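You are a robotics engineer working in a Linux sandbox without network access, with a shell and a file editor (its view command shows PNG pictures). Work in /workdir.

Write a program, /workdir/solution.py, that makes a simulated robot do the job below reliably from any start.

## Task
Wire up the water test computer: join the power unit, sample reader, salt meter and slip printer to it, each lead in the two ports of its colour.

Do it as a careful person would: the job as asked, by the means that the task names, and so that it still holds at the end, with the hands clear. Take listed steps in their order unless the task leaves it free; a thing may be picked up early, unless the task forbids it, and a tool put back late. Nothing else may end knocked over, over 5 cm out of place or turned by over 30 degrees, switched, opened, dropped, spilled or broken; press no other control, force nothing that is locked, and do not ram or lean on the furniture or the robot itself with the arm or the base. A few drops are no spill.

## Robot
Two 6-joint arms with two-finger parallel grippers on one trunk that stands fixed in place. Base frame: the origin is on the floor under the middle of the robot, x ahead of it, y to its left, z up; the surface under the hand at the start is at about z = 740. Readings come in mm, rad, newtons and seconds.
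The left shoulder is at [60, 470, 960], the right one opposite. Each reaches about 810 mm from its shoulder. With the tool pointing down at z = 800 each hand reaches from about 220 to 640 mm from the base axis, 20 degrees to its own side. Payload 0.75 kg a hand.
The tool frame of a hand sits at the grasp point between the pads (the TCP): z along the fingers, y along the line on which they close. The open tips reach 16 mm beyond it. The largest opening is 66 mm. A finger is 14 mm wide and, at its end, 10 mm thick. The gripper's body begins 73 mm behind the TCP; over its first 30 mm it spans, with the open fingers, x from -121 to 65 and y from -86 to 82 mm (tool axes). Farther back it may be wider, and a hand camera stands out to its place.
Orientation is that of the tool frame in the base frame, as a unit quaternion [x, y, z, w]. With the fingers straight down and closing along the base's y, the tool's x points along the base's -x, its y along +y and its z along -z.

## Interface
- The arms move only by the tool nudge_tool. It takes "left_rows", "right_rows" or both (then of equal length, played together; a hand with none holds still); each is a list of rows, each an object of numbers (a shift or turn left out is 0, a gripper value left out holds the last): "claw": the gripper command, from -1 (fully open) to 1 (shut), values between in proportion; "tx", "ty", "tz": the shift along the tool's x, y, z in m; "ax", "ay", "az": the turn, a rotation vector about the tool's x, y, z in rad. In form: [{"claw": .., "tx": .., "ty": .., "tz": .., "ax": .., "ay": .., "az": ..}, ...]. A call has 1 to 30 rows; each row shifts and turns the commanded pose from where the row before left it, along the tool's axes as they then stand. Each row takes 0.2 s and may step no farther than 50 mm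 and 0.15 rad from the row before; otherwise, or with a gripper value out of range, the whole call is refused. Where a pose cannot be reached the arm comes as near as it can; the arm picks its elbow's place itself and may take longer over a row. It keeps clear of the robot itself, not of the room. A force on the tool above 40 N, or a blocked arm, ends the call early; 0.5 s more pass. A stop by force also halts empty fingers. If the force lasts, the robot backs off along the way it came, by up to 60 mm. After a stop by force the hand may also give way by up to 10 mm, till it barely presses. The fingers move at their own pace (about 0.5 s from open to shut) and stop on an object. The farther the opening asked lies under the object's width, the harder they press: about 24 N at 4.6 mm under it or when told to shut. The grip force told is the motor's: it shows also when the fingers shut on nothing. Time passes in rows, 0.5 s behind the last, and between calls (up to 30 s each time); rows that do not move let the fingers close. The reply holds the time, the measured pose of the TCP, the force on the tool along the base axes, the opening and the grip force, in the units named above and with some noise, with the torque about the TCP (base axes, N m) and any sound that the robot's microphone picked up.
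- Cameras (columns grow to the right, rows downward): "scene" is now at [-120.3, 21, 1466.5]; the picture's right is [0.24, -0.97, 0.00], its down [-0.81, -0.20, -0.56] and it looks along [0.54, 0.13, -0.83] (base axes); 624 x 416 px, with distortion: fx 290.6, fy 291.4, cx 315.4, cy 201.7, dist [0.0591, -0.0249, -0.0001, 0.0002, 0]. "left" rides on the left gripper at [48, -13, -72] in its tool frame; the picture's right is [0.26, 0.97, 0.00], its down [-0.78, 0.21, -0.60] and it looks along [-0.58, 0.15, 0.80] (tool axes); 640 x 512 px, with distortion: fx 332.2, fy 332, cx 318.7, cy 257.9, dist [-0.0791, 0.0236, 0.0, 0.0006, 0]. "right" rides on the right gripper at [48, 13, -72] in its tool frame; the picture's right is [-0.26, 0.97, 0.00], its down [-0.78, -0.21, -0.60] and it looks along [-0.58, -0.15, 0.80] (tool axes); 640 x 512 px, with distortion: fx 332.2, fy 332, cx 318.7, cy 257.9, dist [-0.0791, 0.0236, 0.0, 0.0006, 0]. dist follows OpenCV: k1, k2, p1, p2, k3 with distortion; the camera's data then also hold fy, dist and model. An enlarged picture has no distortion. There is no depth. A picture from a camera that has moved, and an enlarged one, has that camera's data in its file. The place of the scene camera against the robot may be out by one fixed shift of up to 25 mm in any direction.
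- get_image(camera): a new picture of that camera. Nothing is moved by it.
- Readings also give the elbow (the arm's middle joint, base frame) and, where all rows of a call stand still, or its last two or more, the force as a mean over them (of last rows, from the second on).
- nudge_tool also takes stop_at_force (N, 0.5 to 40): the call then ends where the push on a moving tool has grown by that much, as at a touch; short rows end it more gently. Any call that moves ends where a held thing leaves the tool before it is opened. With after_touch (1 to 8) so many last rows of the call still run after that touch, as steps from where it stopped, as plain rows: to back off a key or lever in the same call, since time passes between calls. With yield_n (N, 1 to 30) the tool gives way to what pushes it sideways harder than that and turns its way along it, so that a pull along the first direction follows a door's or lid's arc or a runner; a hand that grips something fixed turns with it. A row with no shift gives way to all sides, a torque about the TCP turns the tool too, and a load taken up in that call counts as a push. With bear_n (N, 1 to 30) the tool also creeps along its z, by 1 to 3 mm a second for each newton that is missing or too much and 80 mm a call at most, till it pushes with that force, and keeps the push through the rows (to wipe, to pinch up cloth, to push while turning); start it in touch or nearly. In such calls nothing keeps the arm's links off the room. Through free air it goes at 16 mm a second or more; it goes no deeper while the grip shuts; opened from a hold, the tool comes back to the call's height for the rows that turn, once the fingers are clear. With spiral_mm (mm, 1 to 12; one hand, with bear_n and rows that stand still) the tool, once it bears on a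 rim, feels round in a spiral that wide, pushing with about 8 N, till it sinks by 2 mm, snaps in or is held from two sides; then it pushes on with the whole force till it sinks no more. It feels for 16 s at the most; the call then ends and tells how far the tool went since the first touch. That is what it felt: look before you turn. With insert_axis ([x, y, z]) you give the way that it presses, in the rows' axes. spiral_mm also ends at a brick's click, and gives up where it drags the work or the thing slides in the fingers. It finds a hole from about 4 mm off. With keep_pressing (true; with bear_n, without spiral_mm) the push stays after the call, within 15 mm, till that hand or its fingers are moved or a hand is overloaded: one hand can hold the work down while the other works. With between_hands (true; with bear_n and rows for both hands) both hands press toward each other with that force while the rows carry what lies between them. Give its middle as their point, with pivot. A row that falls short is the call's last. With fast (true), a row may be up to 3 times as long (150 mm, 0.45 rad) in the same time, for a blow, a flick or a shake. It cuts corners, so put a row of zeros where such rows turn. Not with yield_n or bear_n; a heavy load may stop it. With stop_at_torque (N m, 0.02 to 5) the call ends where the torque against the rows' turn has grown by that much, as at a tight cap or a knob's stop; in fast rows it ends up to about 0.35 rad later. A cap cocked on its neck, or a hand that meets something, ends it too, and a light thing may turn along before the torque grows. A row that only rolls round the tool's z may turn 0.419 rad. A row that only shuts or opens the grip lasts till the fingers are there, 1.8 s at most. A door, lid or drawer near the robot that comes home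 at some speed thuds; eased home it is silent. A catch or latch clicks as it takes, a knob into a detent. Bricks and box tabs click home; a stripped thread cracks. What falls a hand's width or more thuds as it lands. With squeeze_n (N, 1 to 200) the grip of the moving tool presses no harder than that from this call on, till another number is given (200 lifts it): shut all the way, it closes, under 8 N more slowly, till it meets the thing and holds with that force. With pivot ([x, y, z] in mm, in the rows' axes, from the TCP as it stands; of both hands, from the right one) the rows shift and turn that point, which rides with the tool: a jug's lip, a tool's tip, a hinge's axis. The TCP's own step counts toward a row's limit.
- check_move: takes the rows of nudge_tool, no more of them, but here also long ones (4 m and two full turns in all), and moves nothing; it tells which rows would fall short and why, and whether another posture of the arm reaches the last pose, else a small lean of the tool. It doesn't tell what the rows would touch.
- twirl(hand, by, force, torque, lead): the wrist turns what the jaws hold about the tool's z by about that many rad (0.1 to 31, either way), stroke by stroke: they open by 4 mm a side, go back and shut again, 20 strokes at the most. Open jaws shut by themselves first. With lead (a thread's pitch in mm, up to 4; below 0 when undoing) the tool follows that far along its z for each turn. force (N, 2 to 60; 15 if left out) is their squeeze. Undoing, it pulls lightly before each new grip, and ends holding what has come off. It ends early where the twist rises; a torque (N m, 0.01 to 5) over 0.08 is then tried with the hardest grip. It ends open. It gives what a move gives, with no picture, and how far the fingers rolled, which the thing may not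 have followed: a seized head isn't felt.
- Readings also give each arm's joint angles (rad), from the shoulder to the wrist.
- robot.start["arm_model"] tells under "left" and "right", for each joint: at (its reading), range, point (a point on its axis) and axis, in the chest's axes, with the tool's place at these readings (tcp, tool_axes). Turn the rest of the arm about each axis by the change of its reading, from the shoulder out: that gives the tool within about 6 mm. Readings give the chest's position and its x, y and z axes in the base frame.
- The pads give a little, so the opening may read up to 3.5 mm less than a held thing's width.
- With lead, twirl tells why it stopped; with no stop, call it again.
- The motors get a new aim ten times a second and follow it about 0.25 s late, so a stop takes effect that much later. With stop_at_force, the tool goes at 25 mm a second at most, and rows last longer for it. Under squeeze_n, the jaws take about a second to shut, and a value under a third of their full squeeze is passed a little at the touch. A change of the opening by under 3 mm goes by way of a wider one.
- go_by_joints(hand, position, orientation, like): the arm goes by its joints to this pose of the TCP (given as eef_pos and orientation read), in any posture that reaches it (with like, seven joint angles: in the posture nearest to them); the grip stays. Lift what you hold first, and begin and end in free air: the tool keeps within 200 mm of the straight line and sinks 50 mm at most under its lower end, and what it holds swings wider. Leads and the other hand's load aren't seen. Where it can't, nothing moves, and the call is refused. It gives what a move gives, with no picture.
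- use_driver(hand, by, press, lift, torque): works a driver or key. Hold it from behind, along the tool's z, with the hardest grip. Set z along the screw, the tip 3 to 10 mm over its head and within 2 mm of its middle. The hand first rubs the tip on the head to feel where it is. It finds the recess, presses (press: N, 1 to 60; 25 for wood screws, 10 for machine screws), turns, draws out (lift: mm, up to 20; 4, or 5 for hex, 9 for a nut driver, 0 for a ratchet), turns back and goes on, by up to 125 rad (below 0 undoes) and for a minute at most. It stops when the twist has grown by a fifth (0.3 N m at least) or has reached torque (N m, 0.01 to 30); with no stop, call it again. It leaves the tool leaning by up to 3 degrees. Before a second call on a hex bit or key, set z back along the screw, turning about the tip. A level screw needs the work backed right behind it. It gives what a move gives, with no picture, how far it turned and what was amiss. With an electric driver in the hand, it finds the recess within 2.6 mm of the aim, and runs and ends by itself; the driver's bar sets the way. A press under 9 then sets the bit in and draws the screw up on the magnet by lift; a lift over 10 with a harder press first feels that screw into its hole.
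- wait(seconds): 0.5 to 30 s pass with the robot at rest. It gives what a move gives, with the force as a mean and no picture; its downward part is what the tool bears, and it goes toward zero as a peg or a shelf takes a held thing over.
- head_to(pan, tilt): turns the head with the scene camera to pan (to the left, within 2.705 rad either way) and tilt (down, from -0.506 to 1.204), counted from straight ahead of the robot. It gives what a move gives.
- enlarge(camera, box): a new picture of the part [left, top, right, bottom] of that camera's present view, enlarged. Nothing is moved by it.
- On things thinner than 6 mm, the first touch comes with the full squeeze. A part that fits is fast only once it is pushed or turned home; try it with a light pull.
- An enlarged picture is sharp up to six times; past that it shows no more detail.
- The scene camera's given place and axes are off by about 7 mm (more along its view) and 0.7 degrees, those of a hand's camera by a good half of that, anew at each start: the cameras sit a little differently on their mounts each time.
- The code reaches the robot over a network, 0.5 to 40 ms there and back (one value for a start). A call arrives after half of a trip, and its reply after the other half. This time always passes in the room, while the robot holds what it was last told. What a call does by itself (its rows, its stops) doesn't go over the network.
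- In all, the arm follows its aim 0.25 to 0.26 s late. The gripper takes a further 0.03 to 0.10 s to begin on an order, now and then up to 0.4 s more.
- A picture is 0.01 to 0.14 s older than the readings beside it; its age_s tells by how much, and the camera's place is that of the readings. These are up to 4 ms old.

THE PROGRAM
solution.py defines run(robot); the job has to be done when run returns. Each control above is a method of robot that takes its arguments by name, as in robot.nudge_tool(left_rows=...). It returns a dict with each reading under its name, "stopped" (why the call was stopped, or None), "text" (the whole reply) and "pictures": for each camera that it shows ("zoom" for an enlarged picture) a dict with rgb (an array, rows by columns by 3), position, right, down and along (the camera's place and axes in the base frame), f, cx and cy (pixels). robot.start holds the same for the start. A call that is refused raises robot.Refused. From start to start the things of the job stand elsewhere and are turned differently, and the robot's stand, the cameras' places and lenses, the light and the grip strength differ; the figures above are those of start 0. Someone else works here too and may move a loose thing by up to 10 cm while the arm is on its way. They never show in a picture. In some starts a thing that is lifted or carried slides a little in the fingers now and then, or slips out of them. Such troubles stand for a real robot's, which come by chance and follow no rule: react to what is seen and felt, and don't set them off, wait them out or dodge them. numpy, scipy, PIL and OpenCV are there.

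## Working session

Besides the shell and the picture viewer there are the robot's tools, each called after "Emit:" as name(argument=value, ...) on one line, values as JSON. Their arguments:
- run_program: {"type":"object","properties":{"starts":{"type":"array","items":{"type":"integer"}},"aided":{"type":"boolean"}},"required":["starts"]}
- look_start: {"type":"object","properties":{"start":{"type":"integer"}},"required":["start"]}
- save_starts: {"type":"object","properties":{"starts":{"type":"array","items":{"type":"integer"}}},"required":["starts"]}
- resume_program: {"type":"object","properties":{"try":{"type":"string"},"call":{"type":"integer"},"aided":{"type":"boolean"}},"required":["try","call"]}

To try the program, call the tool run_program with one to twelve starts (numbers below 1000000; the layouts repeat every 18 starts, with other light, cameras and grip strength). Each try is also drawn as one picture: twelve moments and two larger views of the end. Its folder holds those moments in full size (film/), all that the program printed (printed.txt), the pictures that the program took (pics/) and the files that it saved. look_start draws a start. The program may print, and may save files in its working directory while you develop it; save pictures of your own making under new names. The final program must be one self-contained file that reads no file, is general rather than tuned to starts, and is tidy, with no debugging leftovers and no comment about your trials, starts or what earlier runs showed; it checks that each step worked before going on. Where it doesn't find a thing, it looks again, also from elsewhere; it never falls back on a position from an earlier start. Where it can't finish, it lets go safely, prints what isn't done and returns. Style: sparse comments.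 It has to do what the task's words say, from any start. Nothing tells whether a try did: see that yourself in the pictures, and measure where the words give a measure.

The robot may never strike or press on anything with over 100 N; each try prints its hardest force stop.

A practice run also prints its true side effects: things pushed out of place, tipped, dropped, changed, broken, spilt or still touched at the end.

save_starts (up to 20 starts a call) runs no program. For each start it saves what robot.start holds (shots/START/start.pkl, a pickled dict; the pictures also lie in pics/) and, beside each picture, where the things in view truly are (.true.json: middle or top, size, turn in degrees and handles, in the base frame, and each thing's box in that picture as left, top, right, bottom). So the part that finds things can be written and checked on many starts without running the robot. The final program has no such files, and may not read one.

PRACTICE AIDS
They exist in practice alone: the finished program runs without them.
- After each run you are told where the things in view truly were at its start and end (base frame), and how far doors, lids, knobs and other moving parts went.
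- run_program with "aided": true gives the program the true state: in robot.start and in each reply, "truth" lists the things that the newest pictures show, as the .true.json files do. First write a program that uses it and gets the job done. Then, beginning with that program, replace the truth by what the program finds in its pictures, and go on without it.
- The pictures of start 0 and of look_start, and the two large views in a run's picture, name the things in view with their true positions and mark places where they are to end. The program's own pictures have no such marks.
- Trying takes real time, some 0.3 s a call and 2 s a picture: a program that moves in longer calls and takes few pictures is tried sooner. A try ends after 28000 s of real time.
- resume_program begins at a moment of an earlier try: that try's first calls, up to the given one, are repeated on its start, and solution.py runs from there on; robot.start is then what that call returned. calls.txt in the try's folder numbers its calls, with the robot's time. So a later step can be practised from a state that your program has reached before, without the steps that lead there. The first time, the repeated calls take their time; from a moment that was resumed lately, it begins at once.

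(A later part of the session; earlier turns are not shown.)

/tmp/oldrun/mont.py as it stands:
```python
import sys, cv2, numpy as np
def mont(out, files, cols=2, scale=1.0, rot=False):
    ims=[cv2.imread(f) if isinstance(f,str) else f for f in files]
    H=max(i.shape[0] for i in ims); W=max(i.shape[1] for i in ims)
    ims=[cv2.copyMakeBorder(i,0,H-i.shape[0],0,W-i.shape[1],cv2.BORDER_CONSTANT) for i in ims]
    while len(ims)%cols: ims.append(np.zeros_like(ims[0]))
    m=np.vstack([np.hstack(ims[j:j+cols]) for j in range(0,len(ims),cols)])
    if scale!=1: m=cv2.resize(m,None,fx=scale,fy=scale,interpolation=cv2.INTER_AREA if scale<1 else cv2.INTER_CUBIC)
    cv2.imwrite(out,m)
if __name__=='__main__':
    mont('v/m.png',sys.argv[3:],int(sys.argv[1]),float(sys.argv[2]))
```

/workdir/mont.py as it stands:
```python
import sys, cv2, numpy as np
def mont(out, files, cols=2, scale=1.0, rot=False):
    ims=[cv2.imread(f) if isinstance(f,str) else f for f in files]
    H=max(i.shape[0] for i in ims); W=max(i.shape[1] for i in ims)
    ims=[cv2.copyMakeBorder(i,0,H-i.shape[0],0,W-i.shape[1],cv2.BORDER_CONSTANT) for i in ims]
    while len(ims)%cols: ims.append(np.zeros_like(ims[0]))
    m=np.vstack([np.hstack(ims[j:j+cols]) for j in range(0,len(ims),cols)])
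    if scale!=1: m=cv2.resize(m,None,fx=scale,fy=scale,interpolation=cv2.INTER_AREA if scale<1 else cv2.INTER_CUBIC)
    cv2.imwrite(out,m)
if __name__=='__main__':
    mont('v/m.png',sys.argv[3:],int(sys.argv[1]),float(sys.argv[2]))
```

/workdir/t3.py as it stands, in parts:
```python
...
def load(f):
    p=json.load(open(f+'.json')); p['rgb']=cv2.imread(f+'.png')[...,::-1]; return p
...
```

Emit:
run_program(starts=[168,173,174,178,179,188,187,198])

```text
start 168: the program ran to its end; ended at 577 s after 450 calls; force stops 2, the hardest at 40 N; side effects: none; picture: runs/039_start168/film.png
truly, at the start (base frame, mm): blue lead middle [269.0, 285.0, 744.0]; blue plug middle [389.0, 363.0, 747.0], turned -90.0 degrees; blue plug middle [389.0, 209.0, 747.0], turned -89.0 degrees; black lead middle [326.0, 200.0, 743.0]; black plug middle [464.0, 236.0, 747.0], turned -108.0 degrees; black plug middle [417.0, 90.0, 747.0], turned -108.0 degrees; yellow lead middle [332.0, -41.0, 743.0]; yellow plug middle [452.0, 41.0, 747.0], turned -88.0 degrees; yellow plug middle [457.0, -113.0, 747.0], turned -88.0 degrees; red lead middle [275.0, -259.0, 743.0]; red plug middle [396.0, -178.0, 747.0], turned -88.0 degrees; red plug middle [400.0, -332.0, 747.0], turned -88.0 degrees; test computer middle [590.0, 48.0, 877.0], turned -85.0 degrees; salt meter middle [582.0, -177.0, 780.0], turned -91.0 degrees; slip printer middle [580.0, -324.0, 805.0], turned -91.0 degrees
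truly, at the end (base frame, mm): blue lead middle [401.0, 140.0, 757.0]; blue plug middle [507.0, 279.0, 780.0], turned -83.0 degrees; blue plug middle [502.0, 9.0, 780.0], turned -85.0 degrees; black lead middle [395.0, 262.0, 756.0]; black plug middle [499.0, 418.0, 780.0], turned -67.0 degrees; black plug middle [492.0, 133.0, 780.0], turned -85.0 degrees; yellow lead middle [394.0, -187.0, 759.0]; yellow plug middle [510.0, -53.0, 780.0], turned -83.0 degrees; yellow plug middle [492.0, -323.0, 780.0], turned -91.0 degrees; red lead middle [388.0, -59.0, 757.0]; red plug middle [500.0, 71.0, 780.0], turned -85.0 degrees; red plug middle [497.0, -178.0, 780.0], turned -91.0 degrees; power unit middle [583.0, 454.0, 783.0], turned -67.0 degrees; reagent tablet box middle [350.0, 740.0, 748.0], turned 7.0 degrees; slip printer middle [581.0, -324.0, 805.0], turned -91.0 degrees; sample reader middle [598.0, 287.0, 791.0], turned -86.0 degrees
All four leads are plugged in.

start 173: the program ran to its end; ended at 637 s after 490 calls; force stops 1, the hardest at 40 N; side effects: none; picture: runs/039_start173/film.png
truly, at the start (base frame, mm): blue lead middle [246.0, 404.0, 742.0]; blue plug middle [388.0, 411.0, 747.0], turned -120.0 degrees; blue plug middle [311.0, 277.0, 747.0], turned -120.0 degrees; black lead middle [280.0, 181.0, 743.0]; black plug middle [412.0, 237.0, 747.0], turned -99.0 degrees; black plug middle [386.0, 85.0, 747.0], turned -99.0 degrees; yellow lead middle [317.0, -36.0, 743.0]; yellow plug middle [454.0, 8.0, 747.0], turned -104.0 degrees; yellow plug middle [416.0, -141.0, 747.0], turned -104.0 degrees; red lead middle [325.0, -314.0, 743.0]; red plug middle [439.0, -224.0, 747.0], turned -84.0 degrees; red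 plug middle [455.0, -378.0, 747.0], turned -84.0 degrees; test computer middle [584.0, 52.0, 877.0], turned -91.0 degrees; sample reader middle [593.0, 289.0, 791.0], turned -81.0 degrees
truly, at the end (base frame, mm): blue lead middle [394.0, 142.0, 757.0]; blue plug middle [504.0, 275.0, 780.0], turned -80.0 degrees; blue plug middle [497.0, 18.0, 780.0], turned -91.0 degrees; black lead middle [408.0, 293.0, 758.0]; black plug middle [514.0, 439.0, 780.0], turned -89.0 degrees; black plug middle [495.0, 141.0, 780.0], turned -90.0 degrees; yellow lead middle [400.0, -179.0, 758.0]; yellow plug middle [501.0, -45.0, 780.0], turned -89.0 degrees; yellow plug middle [514.0, -309.0, 780.0], turned -91.0 degrees; red lead middle [399.0, -51.0, 758.0]; red plug middle [499.0, 79.0, 780.0], turned -89.0 degrees; red plug middle [518.0, -171.0, 780.0], turned -90.0 degrees; reagent tablet box middle [350.0, 740.0, 748.0], turned 7.0 degrees; power unit middle [605.0, 440.0, 783.0], turned -90.0 degrees; slip printer middle [603.0, -311.0, 805.0], turned -91.0 degrees; sample reader middle [593.0, 289.0, 791.0], turned -81.0 degrees
All four leads are plugged in.

start 174: the program ran to its end; ended at 570 s after 444 calls; force stops 0; side effects: none; picture: runs/039_start174/film.png
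truly, at the start (base frame, mm): blue lead middle [219.0, 164.0, 741.0]; blue plug middle [339.0, 241.0, 747.0], turned -90.0 degrees; blue plug middle [338.0, 87.0, 747.0], turned -90.0 degrees; black lead middle [296.0, 118.0, 743.0]; black plug middle [440.0, 115.0, 747.0], turned -124.0 degrees; black plug middle [351.0, -12.0, 747.0], turned -122.0 degrees; yellow lead middle [290.0, -139.0, 744.0]; yellow plug middle [427.0, -95.0, 747.0], turned -104.0 degrees; yellow plug middle [389.0, -244.0, 747.0], turned -104.0 degrees; red lead middle [308.0, -279.0, 743.0]; red plug middle [415.0, -180.0, 747.0], turned -80.0 degrees; red plug middle [441.0, -331.0, 747.0], turned -80.0 degrees; sample reader middle [600.0, 195.0, 791.0], turned -90.0 degrees; salt meter middle [591.0, -265.0, 780.0], turned -91.0 degrees; test computer middle [599.0, -49.0, 877.0], turned -88.0 degrees; slip printer middle [605.0, -426.0, 805.0], turned -90.0 degrees
truly, at the end (base frame, mm): blue lead middle [409.0, 56.0, 757.0]; blue plug middle [510.0, 195.0, 780.0], turned -90.0 degrees; blue plug middle [510.0, -83.0, 780.0], turned -88.0 degrees; black lead middle [407.0, 183.0, 758.0]; black plug middle [502.0, 341.0, 780.0], turned -80.0 degrees; black plug middle [506.0, 40.0, 780.0], turned -87.0 degrees; yellow lead middle [411.0, -287.0, 759.0]; yellow plug middle [515.0, -146.0, 780.0], turned -86.0 degrees; yellow plug middle [516.0, -426.0, 780.0], turned -90.0 degrees; red lead middle [398.0, -150.0, 757.0]; red plug middle [510.0, -21.0, 780.0], turned -88.0 degrees; red plug middle [505.0, -270.0, 780.0], turned -89.0 degrees; reagent tablet box middle [350.0, 640.0, 748.0], turned 7.0 degrees; slip printer middle [605.0, -426.0, 805.0], turned -90.0 degrees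; white mailer right inner wall middle [369.0, 757.0, 741.0], turned to 0.0 degrees (shut 90.0, open 0.0); power unit middle [591.0, 356.0, 783.0], turned -80.0 degrees
truly, parts that move: white mailer right inner wall turns from 90 (shut) to 0 (open) degrees: 0 at the start, 0 to 0 on the way, 0 at the end
All four leads are plugged in.

start 178: the program ran to its end; ended at 499 s after 394 calls; force stops 0; side effects: none; picture: runs/039_start178/film.png
truly, at the start (base frame, mm): blue lead middle [272.0, 288.0, 744.0]; blue plug middle [414.0, 303.0, 747.0], turned -117.0 degrees; blue plug middle [346.0, 166.0, 747.0], turned -117.0 degrees; black lead middle [298.0, 159.0, 743.0]; black plug middle [422.0, 230.0, 747.0], turned -93.0 degrees; black plug middle [415.0, 76.0, 747.0], turned -93.0 degrees; yellow lead middle [304.0, -41.0, 743.0]; yellow plug middle [435.0, 20.0, 747.0], turned -97.0 degrees; yellow plug middle [416.0, -133.0, 747.0], turned -97.0 degrees; red lead middle [264.0, -333.0, 743.0]; red plug middle [336.0, -208.0, 747.0], turned -62.0 degrees; red plug middle [408.0, -344.0, 747.0], turned -62.0 degrees; test computer middle [580.0, 53.0, 877.0], turned -88.0 degrees; salt meter middle [605.0, -172.0, 780.0], turned -90.0 degrees; sample reader middle [605.0, 288.0, 791.0], turned -90.0 degrees; slip printer middle [594.0, -330.0, 805.0], turned -88.0 degrees
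truly, at the end (base frame, mm): blue lead middle [400.0, 156.0, 757.0]; blue plug middle [514.0, 288.0, 780.0], turned -89.0 degrees; blue plug middle [491.0, 19.0, 780.0], turned -88.0 degrees; black lead middle [397.0, 291.0, 757.0]; black plug middle [499.0, 447.0, 781.0], turned -78.0 degrees; black plug middle [487.0, 143.0, 780.0], turned -89.0 degrees; yellow lead middle [401.0, -193.0, 757.0]; yellow plug middle [495.0, -43.0, 780.0], turned -88.0 degrees; yellow plug middle [506.0, -337.0, 780.0], turned -88.0 degrees; red lead middle [395.0, -53.0, 758.0]; red plug middle [491.0, 81.0, 780.0], turned -88.0 degrees; red plug middle [517.0, -172.0, 780.0], turned -90.0 degrees; reagent tablet box middle [350.0, 740.0, 748.0], turned 7.0 degrees; power unit middle [588.0, 465.0, 783.0], turned -79.0 degrees; slip printer middle [595.0, -332.0, 805.0], turned -86.0 degrees; sample reader middle [605.0, 288.0, 791.0], turned -90.0 degrees
All four leads are plugged in.

start 179: the program ran to its end; ended at 524 s after 408 calls; force stops 0; side effects: none; picture: runs/039_start179/film.png
truly, at the start (base frame, mm): blue lead middle [276.0, 392.0, 743.0]; blue plug middle [380.0, 490.0, 747.0], turned -79.0 degrees; blue plug middle [409.0, 339.0, 747.0], turned -79.0 degrees; black lead middle [306.0, 218.0, 743.0]; black plug middle [434.0, 283.0, 747.0], turned -95.0 degrees; black plug middle [419.0, 130.0, 747.0], turned -95.0 degrees; yellow lead middle [290.0, 29.0, 744.0]; yellow plug middle [433.0, 69.0, 747.0], turned -106.0 degrees; yellow plug middle [380.0, -84.0, 748.0], turned -106.0 degrees; red lead middle [329.0, -127.0, 743.0]; red plug middle [467.0, -79.0, 747.0], turned -104.0 degrees; red plug middle [430.0,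 -228.0, 747.0], turned -104.0 degrees; salt meter middle [595.0, -122.0, 780.0], turned -90.0 degrees; test computer middle [600.0, 109.0, 877.0], turned -90.0 degrees; slip printer middle [596.0, -284.0, 805.0], turned -98.0 degrees; sample reader middle [578.0, 352.0, 791.0], turned -88.0 degrees
truly, at the end (base frame, mm): blue lead middle [395.0, 213.0, 757.0]; blue plug middle [487.0, 349.0, 780.0], turned -88.0 degrees; blue plug middle [509.0, 79.0, 780.0], turned -92.0 degrees; black lead middle [410.0, 354.0, 762.0]; black plug middle [505.0, 504.0, 780.0], turned -92.0 degrees; black plug middle [509.0, 203.0, 780.0], turned -91.0 degrees; yellow lead middle [407.0, -122.0, 758.0]; yellow plug middle [511.0, 16.0, 780.0], turned -89.0 degrees; yellow plug middle [508.0, -271.0, 780.0], turned -98.0 degrees; red lead middle [404.0, 5.0, 758.0]; red plug middle [512.0, 141.0, 780.0], turned -90.0 degrees; red plug middle [510.0, -126.0, 780.0], turned -89.0 degrees; power unit middle [596.0, 501.0, 783.0], turned -92.0 degrees; sample reader middle [578.0, 352.0, 791.0], turned -88.0 degrees; reagent tablet box middle [350.0, 790.0, 748.0], turned 7.0 degrees; slip printer middle [596.0, -284.0, 805.0], turned -98.0 degrees
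All four leads are plugged in.

start 188: the program ran to its end; ended at 615 s after 480 calls; force stops 0; side effects: none; picture: runs/039_start188/film.png
truly, at the start (base frame, mm): blue lead middle [206.0, 247.0, 743.0]; blue plug middle [334.0, 309.0, 747.0], turned -97.0 degrees; blue plug middle [316.0, 156.0, 747.0], turned -97.0 degrees; black lead middle [285.0, 191.0, 743.0]; black plug middle [428.0, 194.0, 747.0], turned -121.0 degrees; black plug middle [348.0, 62.0, 747.0], turned -121.0 degrees; yellow lead middle [244.0, -139.0, 743.0]; yellow plug middle [341.0, -31.0, 747.0], turned -74.0 degrees; yellow plug middle [382.0, -180.0, 747.0], turned -74.0 degrees; red lead middle [171.0, -227.0, 741.0]; red plug middle [289.0, -142.0, 748.0], turned -87.0 degrees; red plug middle [297.0, -296.0, 747.0], turned -87.0 degrees; salt meter middle [529.0, -227.0, 780.0], turned -88.0 degrees; test computer middle [548.0, -1.0, 877.0], turned -88.0 degrees; sample reader middle [555.0, 238.0, 791.0], turned -90.0 degrees; slip printer middle [549.0, -381.0, 805.0], turned -84.0 degrees
truly, at the end (base frame, mm): blue lead middle [359.0, 102.0, 757.0]; blue plug middle [465.0, 237.0, 780.0], turned -90.0 degrees; blue plug middle [459.0, -35.0, 780.0], turned -89.0 degrees; black lead middle [356.0, 223.0, 757.0]; black plug middle [457.0, 382.0, 780.0], turned -68.0 degrees; black plug middle [454.0, 89.0, 780.0], turned -88.0 degrees; yellow lead middle [362.0, -248.0, 759.0]; yellow plug middle [464.0, -98.0, 780.0], turned -87.0 degrees; yellow plug middle [460.0, -390.0, 781.0], turned -84.0 degrees; red lead middle [346.0, -103.0, 756.0]; red plug middle [459.0, 27.0, 780.0], turned -88.0 degrees; red plug middle [450.0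, -231.0, 780.0], turned -88.0 degrees; reagent tablet box middle [300.0, 690.0, 748.0], turned 7.0 degrees; power unit middle [541.0, 415.0, 783.0], turned -69.0 degrees; slip printer middle [549.0, -381.0, 805.0], turned -84.0 degrees; sample reader middle [556.0, 238.0, 791.0], turned -90.0 degrees
truly, parts that move: white mailer right inner wall turns from 90 (shut) to 0 (open) degrees: 0 at the start, 0 to 0 on the way, 0 at the end
Trouble: the black plug lies otherwise than it seemed.
All four leads are plugged in.

start 187: the program ran to its end; ended at 1159 s after 921 calls; force stops 0; side effects: none; picture: runs/039_start187/film.png
truly, at the start (base frame, mm): blue lead middle [254.0, 195.0, 743.0]; blue plug middle [367.0, 282.0, 747.0], turned -85.0 degrees; blue plug middle [380.0, 129.0, 747.0], turned -85.0 degrees; black lead middle [173.0, 86.0, 744.0]; black plug middle [294.0, 154.0, 748.0], turned -96.0 degrees; black plug middle [291.0, -2.0, 747.0], turned -97.0 degrees; yellow lead middle [220.0, 39.0, 743.0]; yellow plug middle [364.0, 28.0, 747.0], turned -126.0 degrees; yellow plug middle [272.0, -95.0, 747.0], turned -127.0 degrees; red lead middle [118.0, -272.0, 739.0]; red plug middle [249.0, -212.0, 747.0], turned -97.0 degrees; red plug middle [230.0, -364.0, 747.0], turned -97.0 degrees; salt meter middle [490.0, -231.0, 780.0], turned -95.0 degrees; sample reader middle [492.0, 248.0, 791.0], turned -87.0 degrees; test computer middle [505.0, 0.0, 877.0], turned -90.0 degrees; slip printer middle [496.0, -382.0, 805.0], turned -93.0 degrees
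truly, at the end (base frame, mm): blue lead middle [304.0, 101.0, 757.0]; blue plug middle [401.0, 242.0, 780.0], turned -86.0 degrees; blue plug middle [415.0, -31.0, 780.0], turned -90.0 degrees; black lead middle [313.0, 245.0, 761.0]; black plug middle [403.0, 400.0, 780.0], turned -90.0 degrees; black plug middle [415.0, 93.0, 780.0], turned -91.0 degrees; yellow lead middle [310.0, -231.0, 759.0]; yellow plug middle [416.0, -93.0, 780.0], turned -90.0 degrees; yellow plug middle [407.0, -378.0, 780.0], turned -92.0 degrees; red lead middle [221.0, -263.0, 750.0]; red plug middle [403.0, -223.0, 780.0], turned -95.0 degrees; slip printer middle [496.0, -382.0, 805.0], turned -93.0 degrees; power unit middle [493.0, 399.0, 783.0], turned -91.0 degrees; reagent tablet box middle [250.0, 690.0, 748.0], turned 7.0 degrees; sample reader middle [492.0, 248.0, 791.0], turned -87.0 degrees; salt meter middle [490.0, -231.0, 780.0], turned -95.0 degrees
Trouble: the right arm fell short.
Trouble: the fingers did not close cleanly on the red plug.
Trouble: the right arm fell short.
Trouble: the right arm fell short.
Trouble: no red plug lies where it was seen.
Not done: no plug is surely home in the red port of the computer.

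start 198: the program ran to its end; ended at 584 s after 432 calls; force stops 0; side effects: none; picture: runs/039_start198/film.png
truly, at the start (base frame, mm): blue lead middle [258.0, 400.0, 743.0]; blue plug middle [399.0, 420.0, 747.0], turned -115.0 degrees; blue plug middle [335.0, 280.0, 747.0], turned -115.0 degrees; black lead middle [325.0, 88.0, 743.0]; black plug middle [395.0, 211.0, 747.0], turned -60.0 degrees; black plug middle [469.0, 77.0, 747.0], turned -66.0 degrees; yellow lead middle [286.0, 43.0, 744.0]; yellow plug middle [386.0, 149.0, 747.0], turned -75.0 degrees; yellow plug middle [424.0, -1.0, 747.0], turned -76.0 degrees; red lead middle [306.0, -227.0, 743.0]; red plug middle [431.0, -154.0, 747.0], turned -92.0 degrees; red plug middle [426.0, -308.0, 747.0], turned -92.0 degrees; salt meter middle [605.0, -172.0, 780.0], turned -90.0 degrees; test computer middle [605.0, 50.0, 877.0], turned -90.0 degrees; slip printer middle [601.0, -317.0, 805.0], turned -87.0 degrees; sample reader middle [578.0, 295.0, 791.0], turned -90.0 degrees
truly, at the end (base frame, mm): blue lead middle [399.0, 155.0, 756.0]; blue plug middle [487.0, 295.0, 780.0], turned -90.0 degrees; blue plug middle [514.0, 20.0, 780.0], turned -91.0 degrees; black lead middle [402.0, 284.0, 760.0]; black plug middle [485.0, 443.0, 780.0], turned -83.0 degrees; black plug middle [515.0, 143.0, 780.0], turned -90.0 degrees; yellow lead middle [411.0, -182.0, 758.0]; yellow plug middle [516.0, -43.0, 780.0], turned -89.0 degrees; yellow plug middle [512.0, -321.0, 781.0], turned -88.0 degrees; red lead middle [408.0, -48.0, 758.0]; red plug middle [517.0, 81.0, 780.0], turned -89.0 degrees; red plug middle [517.0, -172.0, 780.0], turned -90.0 degrees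; power unit middle [575.0, 454.0, 783.0], turned -83.0 degrees; reagent tablet box middle [350.0, 740.0, 748.0], turned 7.0 degrees; sample reader middle [578.0, 295.0, 791.0], turned -90.0 degrees; slip printer middle [601.0, -317.0, 805.0], turned -87.0 degrees
All four leads are plugged in.
```

```bash
cd /workdir; grep -E "plan|loose red|verify|plug2|grip|DRAW|TOW|Trouble|CAME|not moved|untangle|!!" runs/039_start187/log.txt | grep -v "heard: snap" | cut -c1-190 | sed -E 's/plug2 \[[^]]*\]//' | head -120
```

```text
#47 p3 verify red <235 -381 747 y-12> ((0.95, <247 -395 747 y-6>))
#47 p3 loose red ((0.91, <251 -229 747 y-9>), (0.75, <235 -381 747 y-6>))
#48 p3 plan the red port of the computer <251 -229 747 y-9> right tilt -15.00 cost 13.12 spot <208 -222 747 y0> wish
#52 p5  0.98 clutter (0, 0, 0, 0, 0, 0, 0, 0, 0, 0, 0, 0, 0, 0)
#55 p5 grip -3.00 0 16.90
#68 p6 verify red <233 -385 747 y6> ((0.94, <248 -398 747 y9>))
#78 p10 loose red ((0.96, <233 -385 747 y9>), (0.81, <213 -224 747 y6>))
#79 p10 plan the red port of the salt meter <233 -385 747 y9> right tilt 0.00 cost 14.65 spot <352 -222 747 y0> 
#83 p12  0.98 clutter (4, 4, 5, 3, 1, 1, 0, 0, 0, 0, 0, 0, 0, 0)
#87 p12 grip -3.00 0 16.90
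#106 p16 loose red ((0.97, <348 -214 747 y39>), (0.77, <210 -220 747 y-12>), (0.40, <239 -351 747 y21>))
#107 p16 plan the red port of the salt meter <348 -214 747 y39> right tilt 14.00 cost 0.93 spot None 
#111 p18  0.98 clutter (0, 0, 0, 0, 0, 0, 0, 0, 0, 1, 1, 2, 2, 1)
#114 p18 grip -5.00 0 17.10
#150 p28 loose red ((0.74, <209 -208 747 y-12>), (0.41, <234 -345 747 y12>))
#151 p28 plan the blue port of the computer <382 110 747 y6> left tilt 26.00 cost 23.03 spot <352 66 747 y-18> wish
#155 p30  0.99 clutter (1, 1, 1, 0, 0, 0, 0, 10, 36, 67, 78, 94, 103, 115)
#159 p30 grip -3.00 0 16.70
#159 p30 DRAW BACK
#179 p34 loose red ((0.76, <209 -208 747 y-12>), (0.42, <244 -339 747 y18>))
#180 p34 plan the blue port of the computer <357 62 747 y-15> left tilt 0.00 cost 19.16 spot <244 102 747 y0> wish
#184 p36  0.99 clutter (0, 0, 0, 0, 0, 0, 0, 0, 0, 0, 0, 0, 0, 0)
#187 p36 grip -3.00 0 17.00
#206 p40 loose red ((0.75, <210 -208 747 y-12>), (0.42, <238 -343 747 y15>))
#207 p40 plan the blue port of the sample reader <369 262 747 y6> left tilt 26.00 cost 0.07 spot None 
#211 p42  0.99 clutter (0, 0, 0, 0, 0, 0, 0, 6, 6, 8, 8, 8, 7, 7)
#214 p42 grip -3.00 0 17.10
#214 p42 DRAW BACK
#250 p52 loose red ((0.75, <210 -208 747 y-12>), (0.42, <248 -337 747 y21>))
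#258 p54 untangle () 67.38
#259 p54 plan the black port of the computer <294 -20 747 y-6> left tilt 20.00 cost 0.02 spot None 
#263 p56  0.88 clutter (3, 3, 2, 2, 2, 2, 2, 1, 1, 1, 0, 0, 0, 0)
#267 p56 grip -3.00 0 16.80
#305 p66 loose red ((0.74, <209 -208 747 y-12>), (0.42, <237 -343 747 y15>))
#306 p66 plan the black port of the power unit <299 139 747 y-21> left tilt 14.00 cost 0.34 spot None 
#310 p68  0.91 clutter (1, 1, 1, 1, 2, 2, 2, 1, 1, 0, 0, 0, 0, 0)
#313 p68 grip -5.00 0 17.00
#350 p79 loose red ((0.75, <209 -208 747 y-12>), (0.42, <234 -345 747 y12>))
#351 p79 plan the yellow port of the computer <365 10 747 y-36> left tilt 14.00 cost 6.82 spot <364 -42 747 y-18> 
#355 p81  0.98 clutter (7, 10, 10, 10, 5, 0, 0, 1, 1, 0, 0, 0, 0, 16)
#359 p81 grip -3.00 0 17.20
#359 p81 DRAW BACK
#379 p85 loose red ((0.75, <208 -208 747 y-15>), (0.41, <234 -345 747 y12>))
#380 p85 plan the yellow port of the computer <365 -42 747 y-45> right tilt 14.00 cost 0.37 spot None 
#384 p87  0.95 clutter (14, 16, 18, 16, 12, 8, 7, 6, 7, 6, 4, 2, 0, 0)
#387 p87 grip -5.00 0 16.90
#425 p97 loose red ((0.74, <209 -207 747 y-12>), (0.42, <244 -338 747 y18>), (0.40, <276 -309 747 y42>))
#426 p97 plan the yellow port of the slip printer <273 -113 747 y-30> right tilt 0.00 cost 14.47 spot <304 -96 747 y0> 
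#430 p99  0.96 clutter (7, 9, 9, 8, 3, 0, 0, 0, 1, 2, 2, 1, 0, 0)
#433 p99 grip -3.00 0 17.20
#452 p103 loose red ((0.75, <209 -208 747 y-15>), (0.42, <234 -345 747 y12>), (0.40, <264 -322 747 y36>))
#453 p103 plan the yellow port of the slip printer <308 -95 747 y36> right tilt 14.00 cost 2.08 spot None 
#457 p105  0.98 clutter (4, 4, 4, 4, 10, 17, 26, 28, 37, 53, 70, 86, 80, 68)
#460 p105 grip -7.00 0 16.80
#460 p105 DRAW BACK
#498 p115 loose red ((0.74, <209 -199 747 y-6>), (0.41, <230 -348 747 y6>), (0.41, <268 -320 747 y42>))
#499 p115 plan the blue port of the computer <317 -167 747 y-81> left tilt 38.00 cost 3.97 spot None 
#503 p117  0.92 clutter (125, 69, 18, 6, 2, 1, 1, 1, 5, 7, 7, 13, 17, 12)
#506 p117 grip -3.00 0 16.80
#545 p127 loose red ((0.73, <208 -199 747 y-6>), (0.41, <266 -322 747 y42>), (0.41, <237 -346 747 y9>))
#547 p127 plan the red port of the computer <208 -199 747 y-6> right tilt -15.00 cost 19.14 spot <268 -78 747 y0> 
#551 p129  0.70 clutter (0, 6, 11, 18, 27, 36, 47, 47, 31, 15, 1, 0, 0, 0)
#557 p129 grip -17.00 0 0.30
#563 p131  0.70 clutter (0, 7, 14, 19, 27, 34, 43, 46, 29, 13, 0, 0, 0, 0)
#569 p131 grip -19.00 0 0.00
#575 p133  0.68 clutter (0, 4, 8, 11, 16, 19, 24, 22, 12, 3, 0, 0, 0, 0)
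Trouble: the right arm fell short.
#595 p137 loose red ((0.72, <208 -198 747 y-6>), (0.42, <267 -324 747 y36>), (0.41, <231 -349 747 y6>))
#597 p137 plan the red port of the computer <208 -198 747 y-6> right tilt -15.00 cost 27.33 spot <268 -24 747 y0> 
#601 p139  0.72 clutter (0, 7, 11, 17, 25, 33, 43, 42, 26, 10, 0, 0, 0, 0)
#607 p139 grip -17.00 0 0.40
#613 p141  0.70 clutter (0, 6, 11, 17, 21, 27, 32, 28, 16, 4, 0, 0, 0, 0)
#619 p141 grip -17.00 0 0.10
#625 p143  0.72 clutter (0, 6, 12, 18, 21, 25, 32, 30, 20, 7, 0, 0, 0, 0)
#631 p143 grip -17.00 0 0.20
#637 p145  0.72 clutter (1, 8, 13, 18, 19, 22, 23, 18, 10, 2, 0, 0, 0, 0)
#643 p145 grip -19.00 0 0.10
#649 p147  0.72 clutter (0, 7, 13, 19, 20, 23, 27, 23, 15, 5, 0, 0, 0, 0)
#655 p147 grip -19.00 0 0.20
#661 p149  0.74 clutter (0, 8, 13, 19, 20, 21, 24, 21, 13, 5, 0, 0, 0, 0)
#667 p149 grip -19.00 0 0.00
#673 p151  0.71 clutter (1, 9, 14, 20, 22, 30, 36, 31, 18, 5, 0, 0, 0, 0)
#679 p151 grip -19.00 0 0.00
Trouble: the fingers did not close cleanly on the red plug.
#698 p155 loose red ((0.74, <208 -198 747 y-6>), (0.42, <268 -322 747 y39>), (0.41, <231 -349 747 y6>))
#700 p155 plan the red port of the computer <208 -198 747 y-6> right tilt -15.00 cost 37.82 spot <280 -438 747 y-89> 
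#704 p157  0.73 clutter (0, 8, 12, 18, 19, 26, 34, 31, 18, 6, 0, 0, 0, 0)
#710 p157 grip -19.00 0 0.10
#716 p159  0.71 clutter (1, 7, 11, 20, 28, 34, 43, 40, 24, 7, 0, 0, 0, 0)
#722 p159 grip -17.00 0 0.00
#728 p161  0.71 clutter (0, 10, 16, 22, 27, 33, 42, 39, 25, 8, 0, 0, 0, 0)
#734 p161 grip -17.00 0 0.10
#740 p163  0.71 clutter (0, 9, 14, 22, 24, 27, 29, 22, 11, 2, 0, 0, 0, 0)
#746 p163 grip -19.00 0 0.00
#752 p165  0.70 clutter (0, 8, 15, 22, 27, 35, 40, 36, 22, 6, 0, 0, 0, 0)
Trouble: the right arm fell short.
#770 p169 loose red ((0.72, <208 -199 747 y-6>), (0.43, <269 -323 747 y36>))
#772 p169 plan the red port of the computer <208 -199 747 y-6> right tilt -15.00 cost 43.83 spot <316 -78 747 y89> 
#776 p171  0.72 clutter (0, 9, 13, 18, 19, 29, 41, 42, 27, 11, 0, 0, 0, 0)
Trouble: the right arm fell short.
#796 p175 loose red ((0.73, <209 -198 747 y-6>), (0.43, <268 -322 747 y39>), (0.41, <241 -346 747 y9>))
#798 p175 plan the red port of the computer <209 -198 747 y-6> right tilt -15.00 cost 49.93 spot <268 -96 747 y0> 
#802 p177  0.72 clutter (0, 7, 12, 18, 21, 32, 40, 43, 27, 12, 0, 0, 0, 0)
#808 p177 grip -17.00 0 0.00
#814 p179  0.71 clutter (0, 5, 10, 15, 19, 26, 33, 30, 19, 7, 0, 0, 0, 0)
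#820 p179 grip -17.00 0 0.00
#826 p181  0.72 clutter (0, 6, 10, 16, 18, 22, 27, 25, 17, 6, 0, 0, 0, 0)
#832 p181 grip -17.00 0 0.10
#838 p183  0.71 clutter (0, 3, 6, 10, 13, 17, 23, 21, 13, 4, 0, 0, 0, 0)
#841 p183 grip -7.00 0 20.20
#841 p183 TOW
#848 p185  0.32 clutter (0, 0, 1, 1, 1, 3, 5, 5, 3, 1, 0, 0, 0, 0)
#854 p185 grip -3.00 0 0.30
Trouble: no red plug lies where it was seen.
#875 p191 loose red ((0.44, <206 -195 747 y-3>), (0.43, <269 -325 747 y36>), (0.41, <231 -350 747 y6>))
#888 p195 loose red ((0.42, <206 -195 747 y0>), (0.41, <235 -348 747 y9>), (0.41, <268 -322 747 y42>))
#901 p199 loose red ((0.44, <206 -194 747 y-3>), (0.41, <231 -349 747 y6>), (0.41, <267 -323 747 y42>))
```

View /workdir/runs/039_start187/film.png

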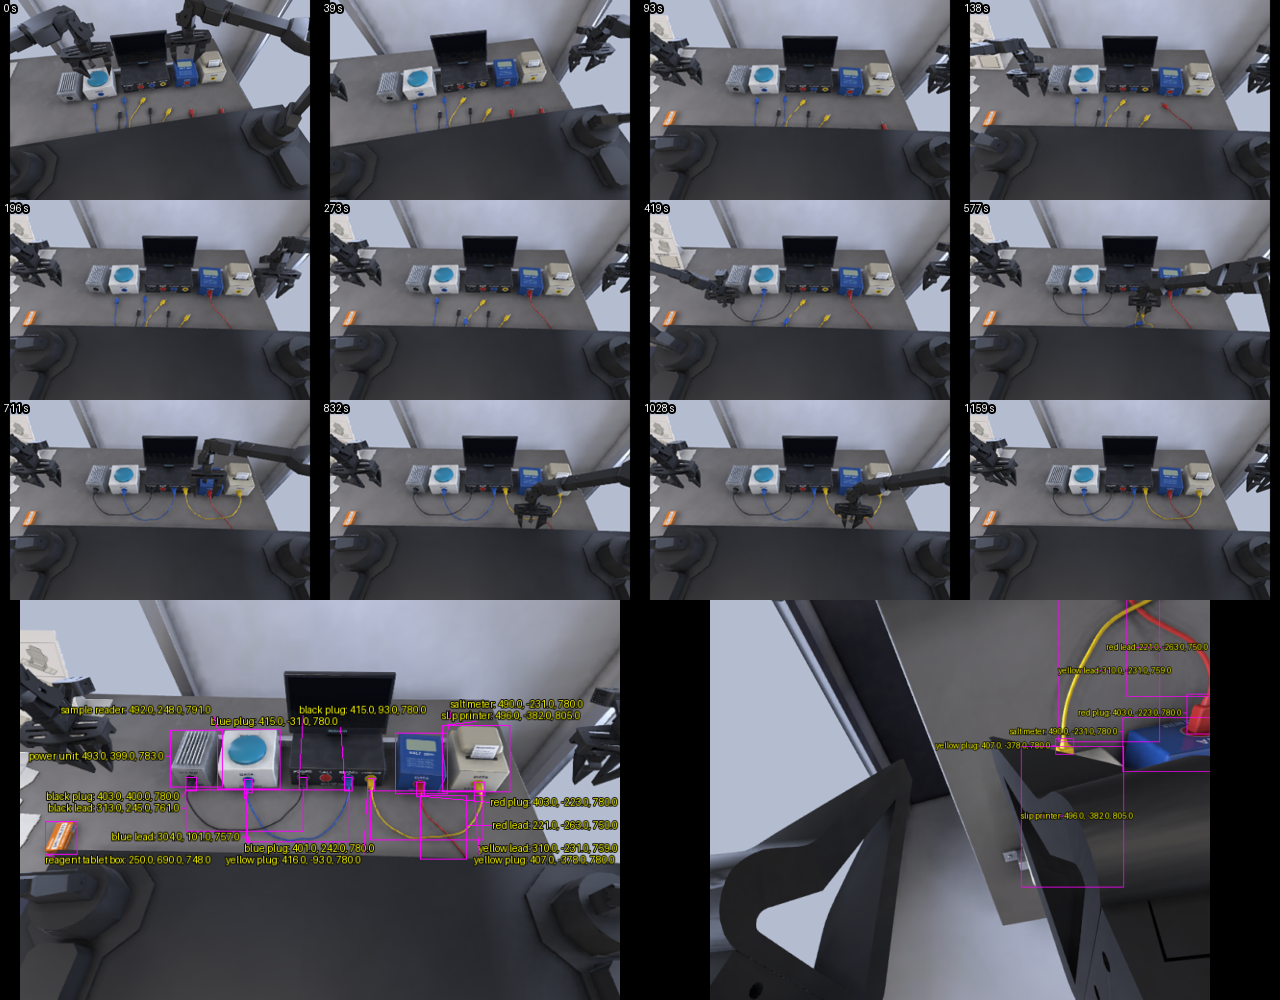

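```bash
cd /workdir; cat pl.sh; cd runs/039_start187/dbg; python3 ../../../mont.py 3 0.62 128.jpg 129.jpg 131.jpg 182.jpg 183.jpg 185.jpg; ls ../../../v/m.png v/m.png 2>/dev/null; sed -n '/^#547/,/^#575/p' ../log.txt | cut -c1-160
```

```text
#!/bin/bash
awk -v a=${2:-0} -v b=${3:-99999} '{ if ($0 ~ /^#/) {n=substr($1,2)+0}; if (n>=a && n<=b) print }' /workdir/runs/$1/log.txt | grep -E "plan|untangle|crossings|Trouble|pop|thud|CAME|MOVED|TOW|TOPPLE|EXCEP" | sed 's/the //g; s/ port of / /; s/ tilt / t/; s/\.00//g; s/ 747 / /g; s/ spot None//; s/ cost / c/; s/stopped in row.*limit at/STOP/; s/(readings.*//' | cut -c1-120
../../../v/m.png
#547 p127 plan the red port of the computer <208 -199 747 y-6> right tilt -15.00 cost 19.14 spot <268 -78 747 y0> 
#549 p128 plug red 0.70 0.71 [-7.9 -2.8 -4.4 4.1 0.2 3.3]
#551 p129 plug2 [0.0 0.0 0.0 1.2 -2.2 0.0] 0.70 clutter (0, 6, 11, 18, 27, 36, 47, 47, 31, 15, 1, 0, 0, 0)
#553 p129 miss [5.4 -0.7 20.7]
#555 p129 miss [5.0 -0.4 20.4]
#557 p129 grip -17.00 0 0.30
#561 p130 plug red 0.70 0.68 [1.2 0.3 1.3 4.4 -2.3 0.1]
#563 p131 plug2 [0.0 0.0 0.0 1.2 -2.4 0.0] 0.70 clutter (0, 7, 14, 19, 27, 34, 43, 46, 29, 13, 0, 0, 0, 0)
#565 p131 miss [8.3 -1.4 24.9]
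#567 p131 miss [6.3 -0.4 23.6]
#569 p131 grip -19.00 0 0.00
#573 p132 plug red 0.71 0.66 [0.8 0.5 1.8 3.9 -0.6 -0.1]
#575 p133 plug2 [0.0 0.0 0.0 -0.2 -3.7 -0.0] 0.68 clutter (0, 4, 8, 11, 16, 19, 24, 22, 12, 3, 0, 0, 0, 0)
```

View /workdir/v/m.png

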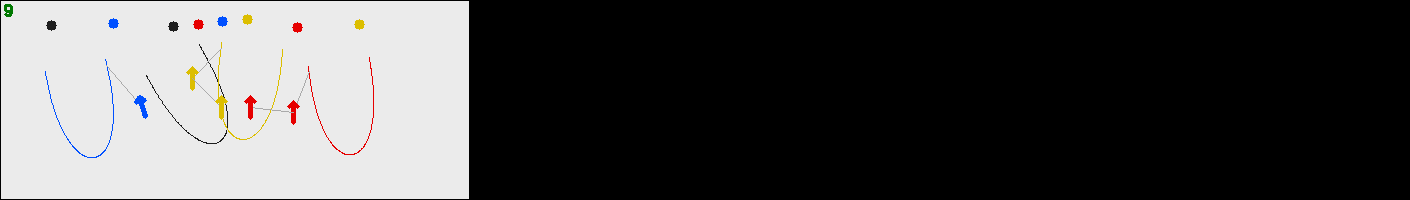

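```bash
cd /workdir; d=runs/039_start187/dbg; python3 mont.py 3 0.62 $d/128.jpg $d/129.jpg $d/131.jpg $d/182.jpg $d/183.jpg $d/185.jpg; python3 - <<'EOF'
import pickle, numpy as np
np.set_printoptions(suppress=True, precision=1, linewidth=200)
rec=pickle.load(open("runs/039_start187/rec.pkl","rb"))["rec"]
for r in rec:
    if r["n"] in (52,53,54,55,56,57,58,59,548,550,552,553,554,555,556,557,839,840,841,842,843):
        T=r["tool"]; C=r["command"]
        print(r["n"], len(r["rows"]), T[:3,3], "z", np.round(T[:3,2],2)*100, "cmd", C[:3,3], "F", np.array(r["force"]), "q", np.degrees(r["joints"]).round(0), r["width"])
EOF
grep -E "register|ports" runs/039_start187/log.txt | head -4 | cut -c1-220
```

```text
53 4 [ 252.7 -209.7  762.8] z [-26.   2. -97.] cmd [ 249.5 -211.6  757. ] F [2.8 1.6 6.3] q [ 46.  26. 120.  17.  45.  38.] 27.1
54 3 [ 252.1 -210.2  756.2] z [-26.   2. -97.] cmd [ 251.  -212.8  753.1] F [0.4 0.5 5.2] q [ 46.  27. 120.  17.  44.  38.] 27.1
55 1 [ 252.6 -209.9  756. ] z [-26.   3. -97.] cmd [ 250.9 -212.7  753.1] F [-0.2 -1.1  6.3] q [ 46.  27. 120.  17.  44.  38.] 16.9
56 7 [ 209.8 -192.2  776.6] z [-25.   1. -97.] cmd [ 200.7 -193.7  770.7] F [7.1 3.  7.2] q [ 54.  22. 123.  18.  44.  41.] 16.9
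57 3 [ 199.9 -194.5  761. ] z [-27.  -1. -96.] cmd [ 200.7 -193.8  759.3] F [-0.6 -2.6  6.3] q [ 55.  25. 123.  18.  43.  40.] 16.9
58 1 [ 199.9 -194.4  760.7] z [-27.  -1. -96.] cmd [ 199.9 -194.5  761. ] F [-2.4 -3.5  4. ] q [ 55.  25. 123.  18.  43.  40.] 16.9
59 1 [ 199.8 -194.5  760.6] z [-27.  -1. -96.] cmd [ 199.9 -194.5  761. ] F [-2.3 -3.   3.4] q [ 55.  25. 123.  18.  43.  40.] 29.6
548 11 [ 210.9 -178.1  817.9] z [-25.   2. -97.] cmd [ 208.9 -171.6  818.1] F [-5.1 -8.6  2.6] q [ 55.  17. 120.  16.  52.  50.] 61.9
550 4 [ 199.6 -177.1  783.6] z [-26.   1. -97.] cmd [ 197.4 -178.5  780.3] F [2.8 2.5 6.3] q [ 57.  22. 121.  18.  46.  46.] 26.9
552 4 [ 189.  -177.4  780.7] z [-27.   0. -96.] cmd [ 180.5 -178.2  760.7] F [ 7.2  7.8 -4. ] q [ 58.  22. 122.  19.  46.  46.] 26.9
553 3 [ 188.4 -176.7  780.5] z [-27.   0. -96.] cmd [ 180.5 -178.2  756.7] F [ 6.   7.4 -2.4] q [ 58.  22. 122.  19.  46.  46.] 26.9
554 4 [ 188.5 -176.6  780.4] z [-26.   0. -97.] cmd [ 180.5 -178.2  760.7] F [ 5.5  6.8 -1.5] q [ 58.  22. 122.  18.  45.  47.] 39.2
555 3 [ 188.  -176.4  780.2] z [-26.   0. -97.] cmd [ 180.5 -178.2  756.7] F [ 5.6  7.2 -2.8] q [ 58.  22. 122.  18.  45.  47.] 39.2
556 3 [ 187.7 -176.6  780.4] z [-26.   0. -97.] cmd [ 183.3 -173.4  786.5] F [ 5.1  8.5 -5.8] q [ 58.  22. 122.  18.  45.  47.] 39.2
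557 1 [ 187.5 -176.7  780.5] z [-26.   0. -97.] cmd [ 186.8 -173.8  786.7] F [ 6.2  7.7 -6.9] q [ 58.  22. 122.  18.  45.  47.] 0.3
839 4 [ 192.8 -175.4  759.4] z [-26.   1. -97.] cmd [ 190.6 -178.3  755.7] F [0.3 0.6 5. ] q [ 58.  26. 122.  20.  42.  44.] 26.9
840 3 [ 193.7 -176.8  754.7] z [-26.   1. -97.] cmd [ 191.  -178.4  751.7] F [-2.8 -2.4  5.9] q [ 57.  26. 122.  20.  41.  43.] 26.9
841 1 [ 193.8 -176.8  754.6] z [-26.   1. -97.] cmd [ 192.9 -179.5  751.6] F [ 1.3 -0.5  6.6] q [ 57.  26. 122.  20.  41.  43.] 20.2
842 2 [ 191.4 -177.7  758.7] z [-26.  -0. -97.] cmd [ 193.2 -174.5  768.8] F [ 3.6  4.  -9.6] q [ 58.  26. 122.  19.  43.  44.] 20.2
843 1 [ 191.2 -177.1  759.7] z [-26.  -0. -97.] cmd [ 193.2 -174.5  768.8] F [ 3.5  2.7 -9.4] q [ 58.  26. 122.  19.  43.  45.] 30.2
#34 p0 ports (<418 378 780 y0>, <432 74 780 y0>, <418 223 779 y0>, <433 -48 780 y0>, <420 -242 780 y0>, <432 12 780 y0>, <426 -396 780 y0>, <433 -110 780 y0>)
#36 p1 register left [6.4 13.9 3.9] 0.93
#39 p2 register right [-5.9 30.2 3.6] 0.94
```

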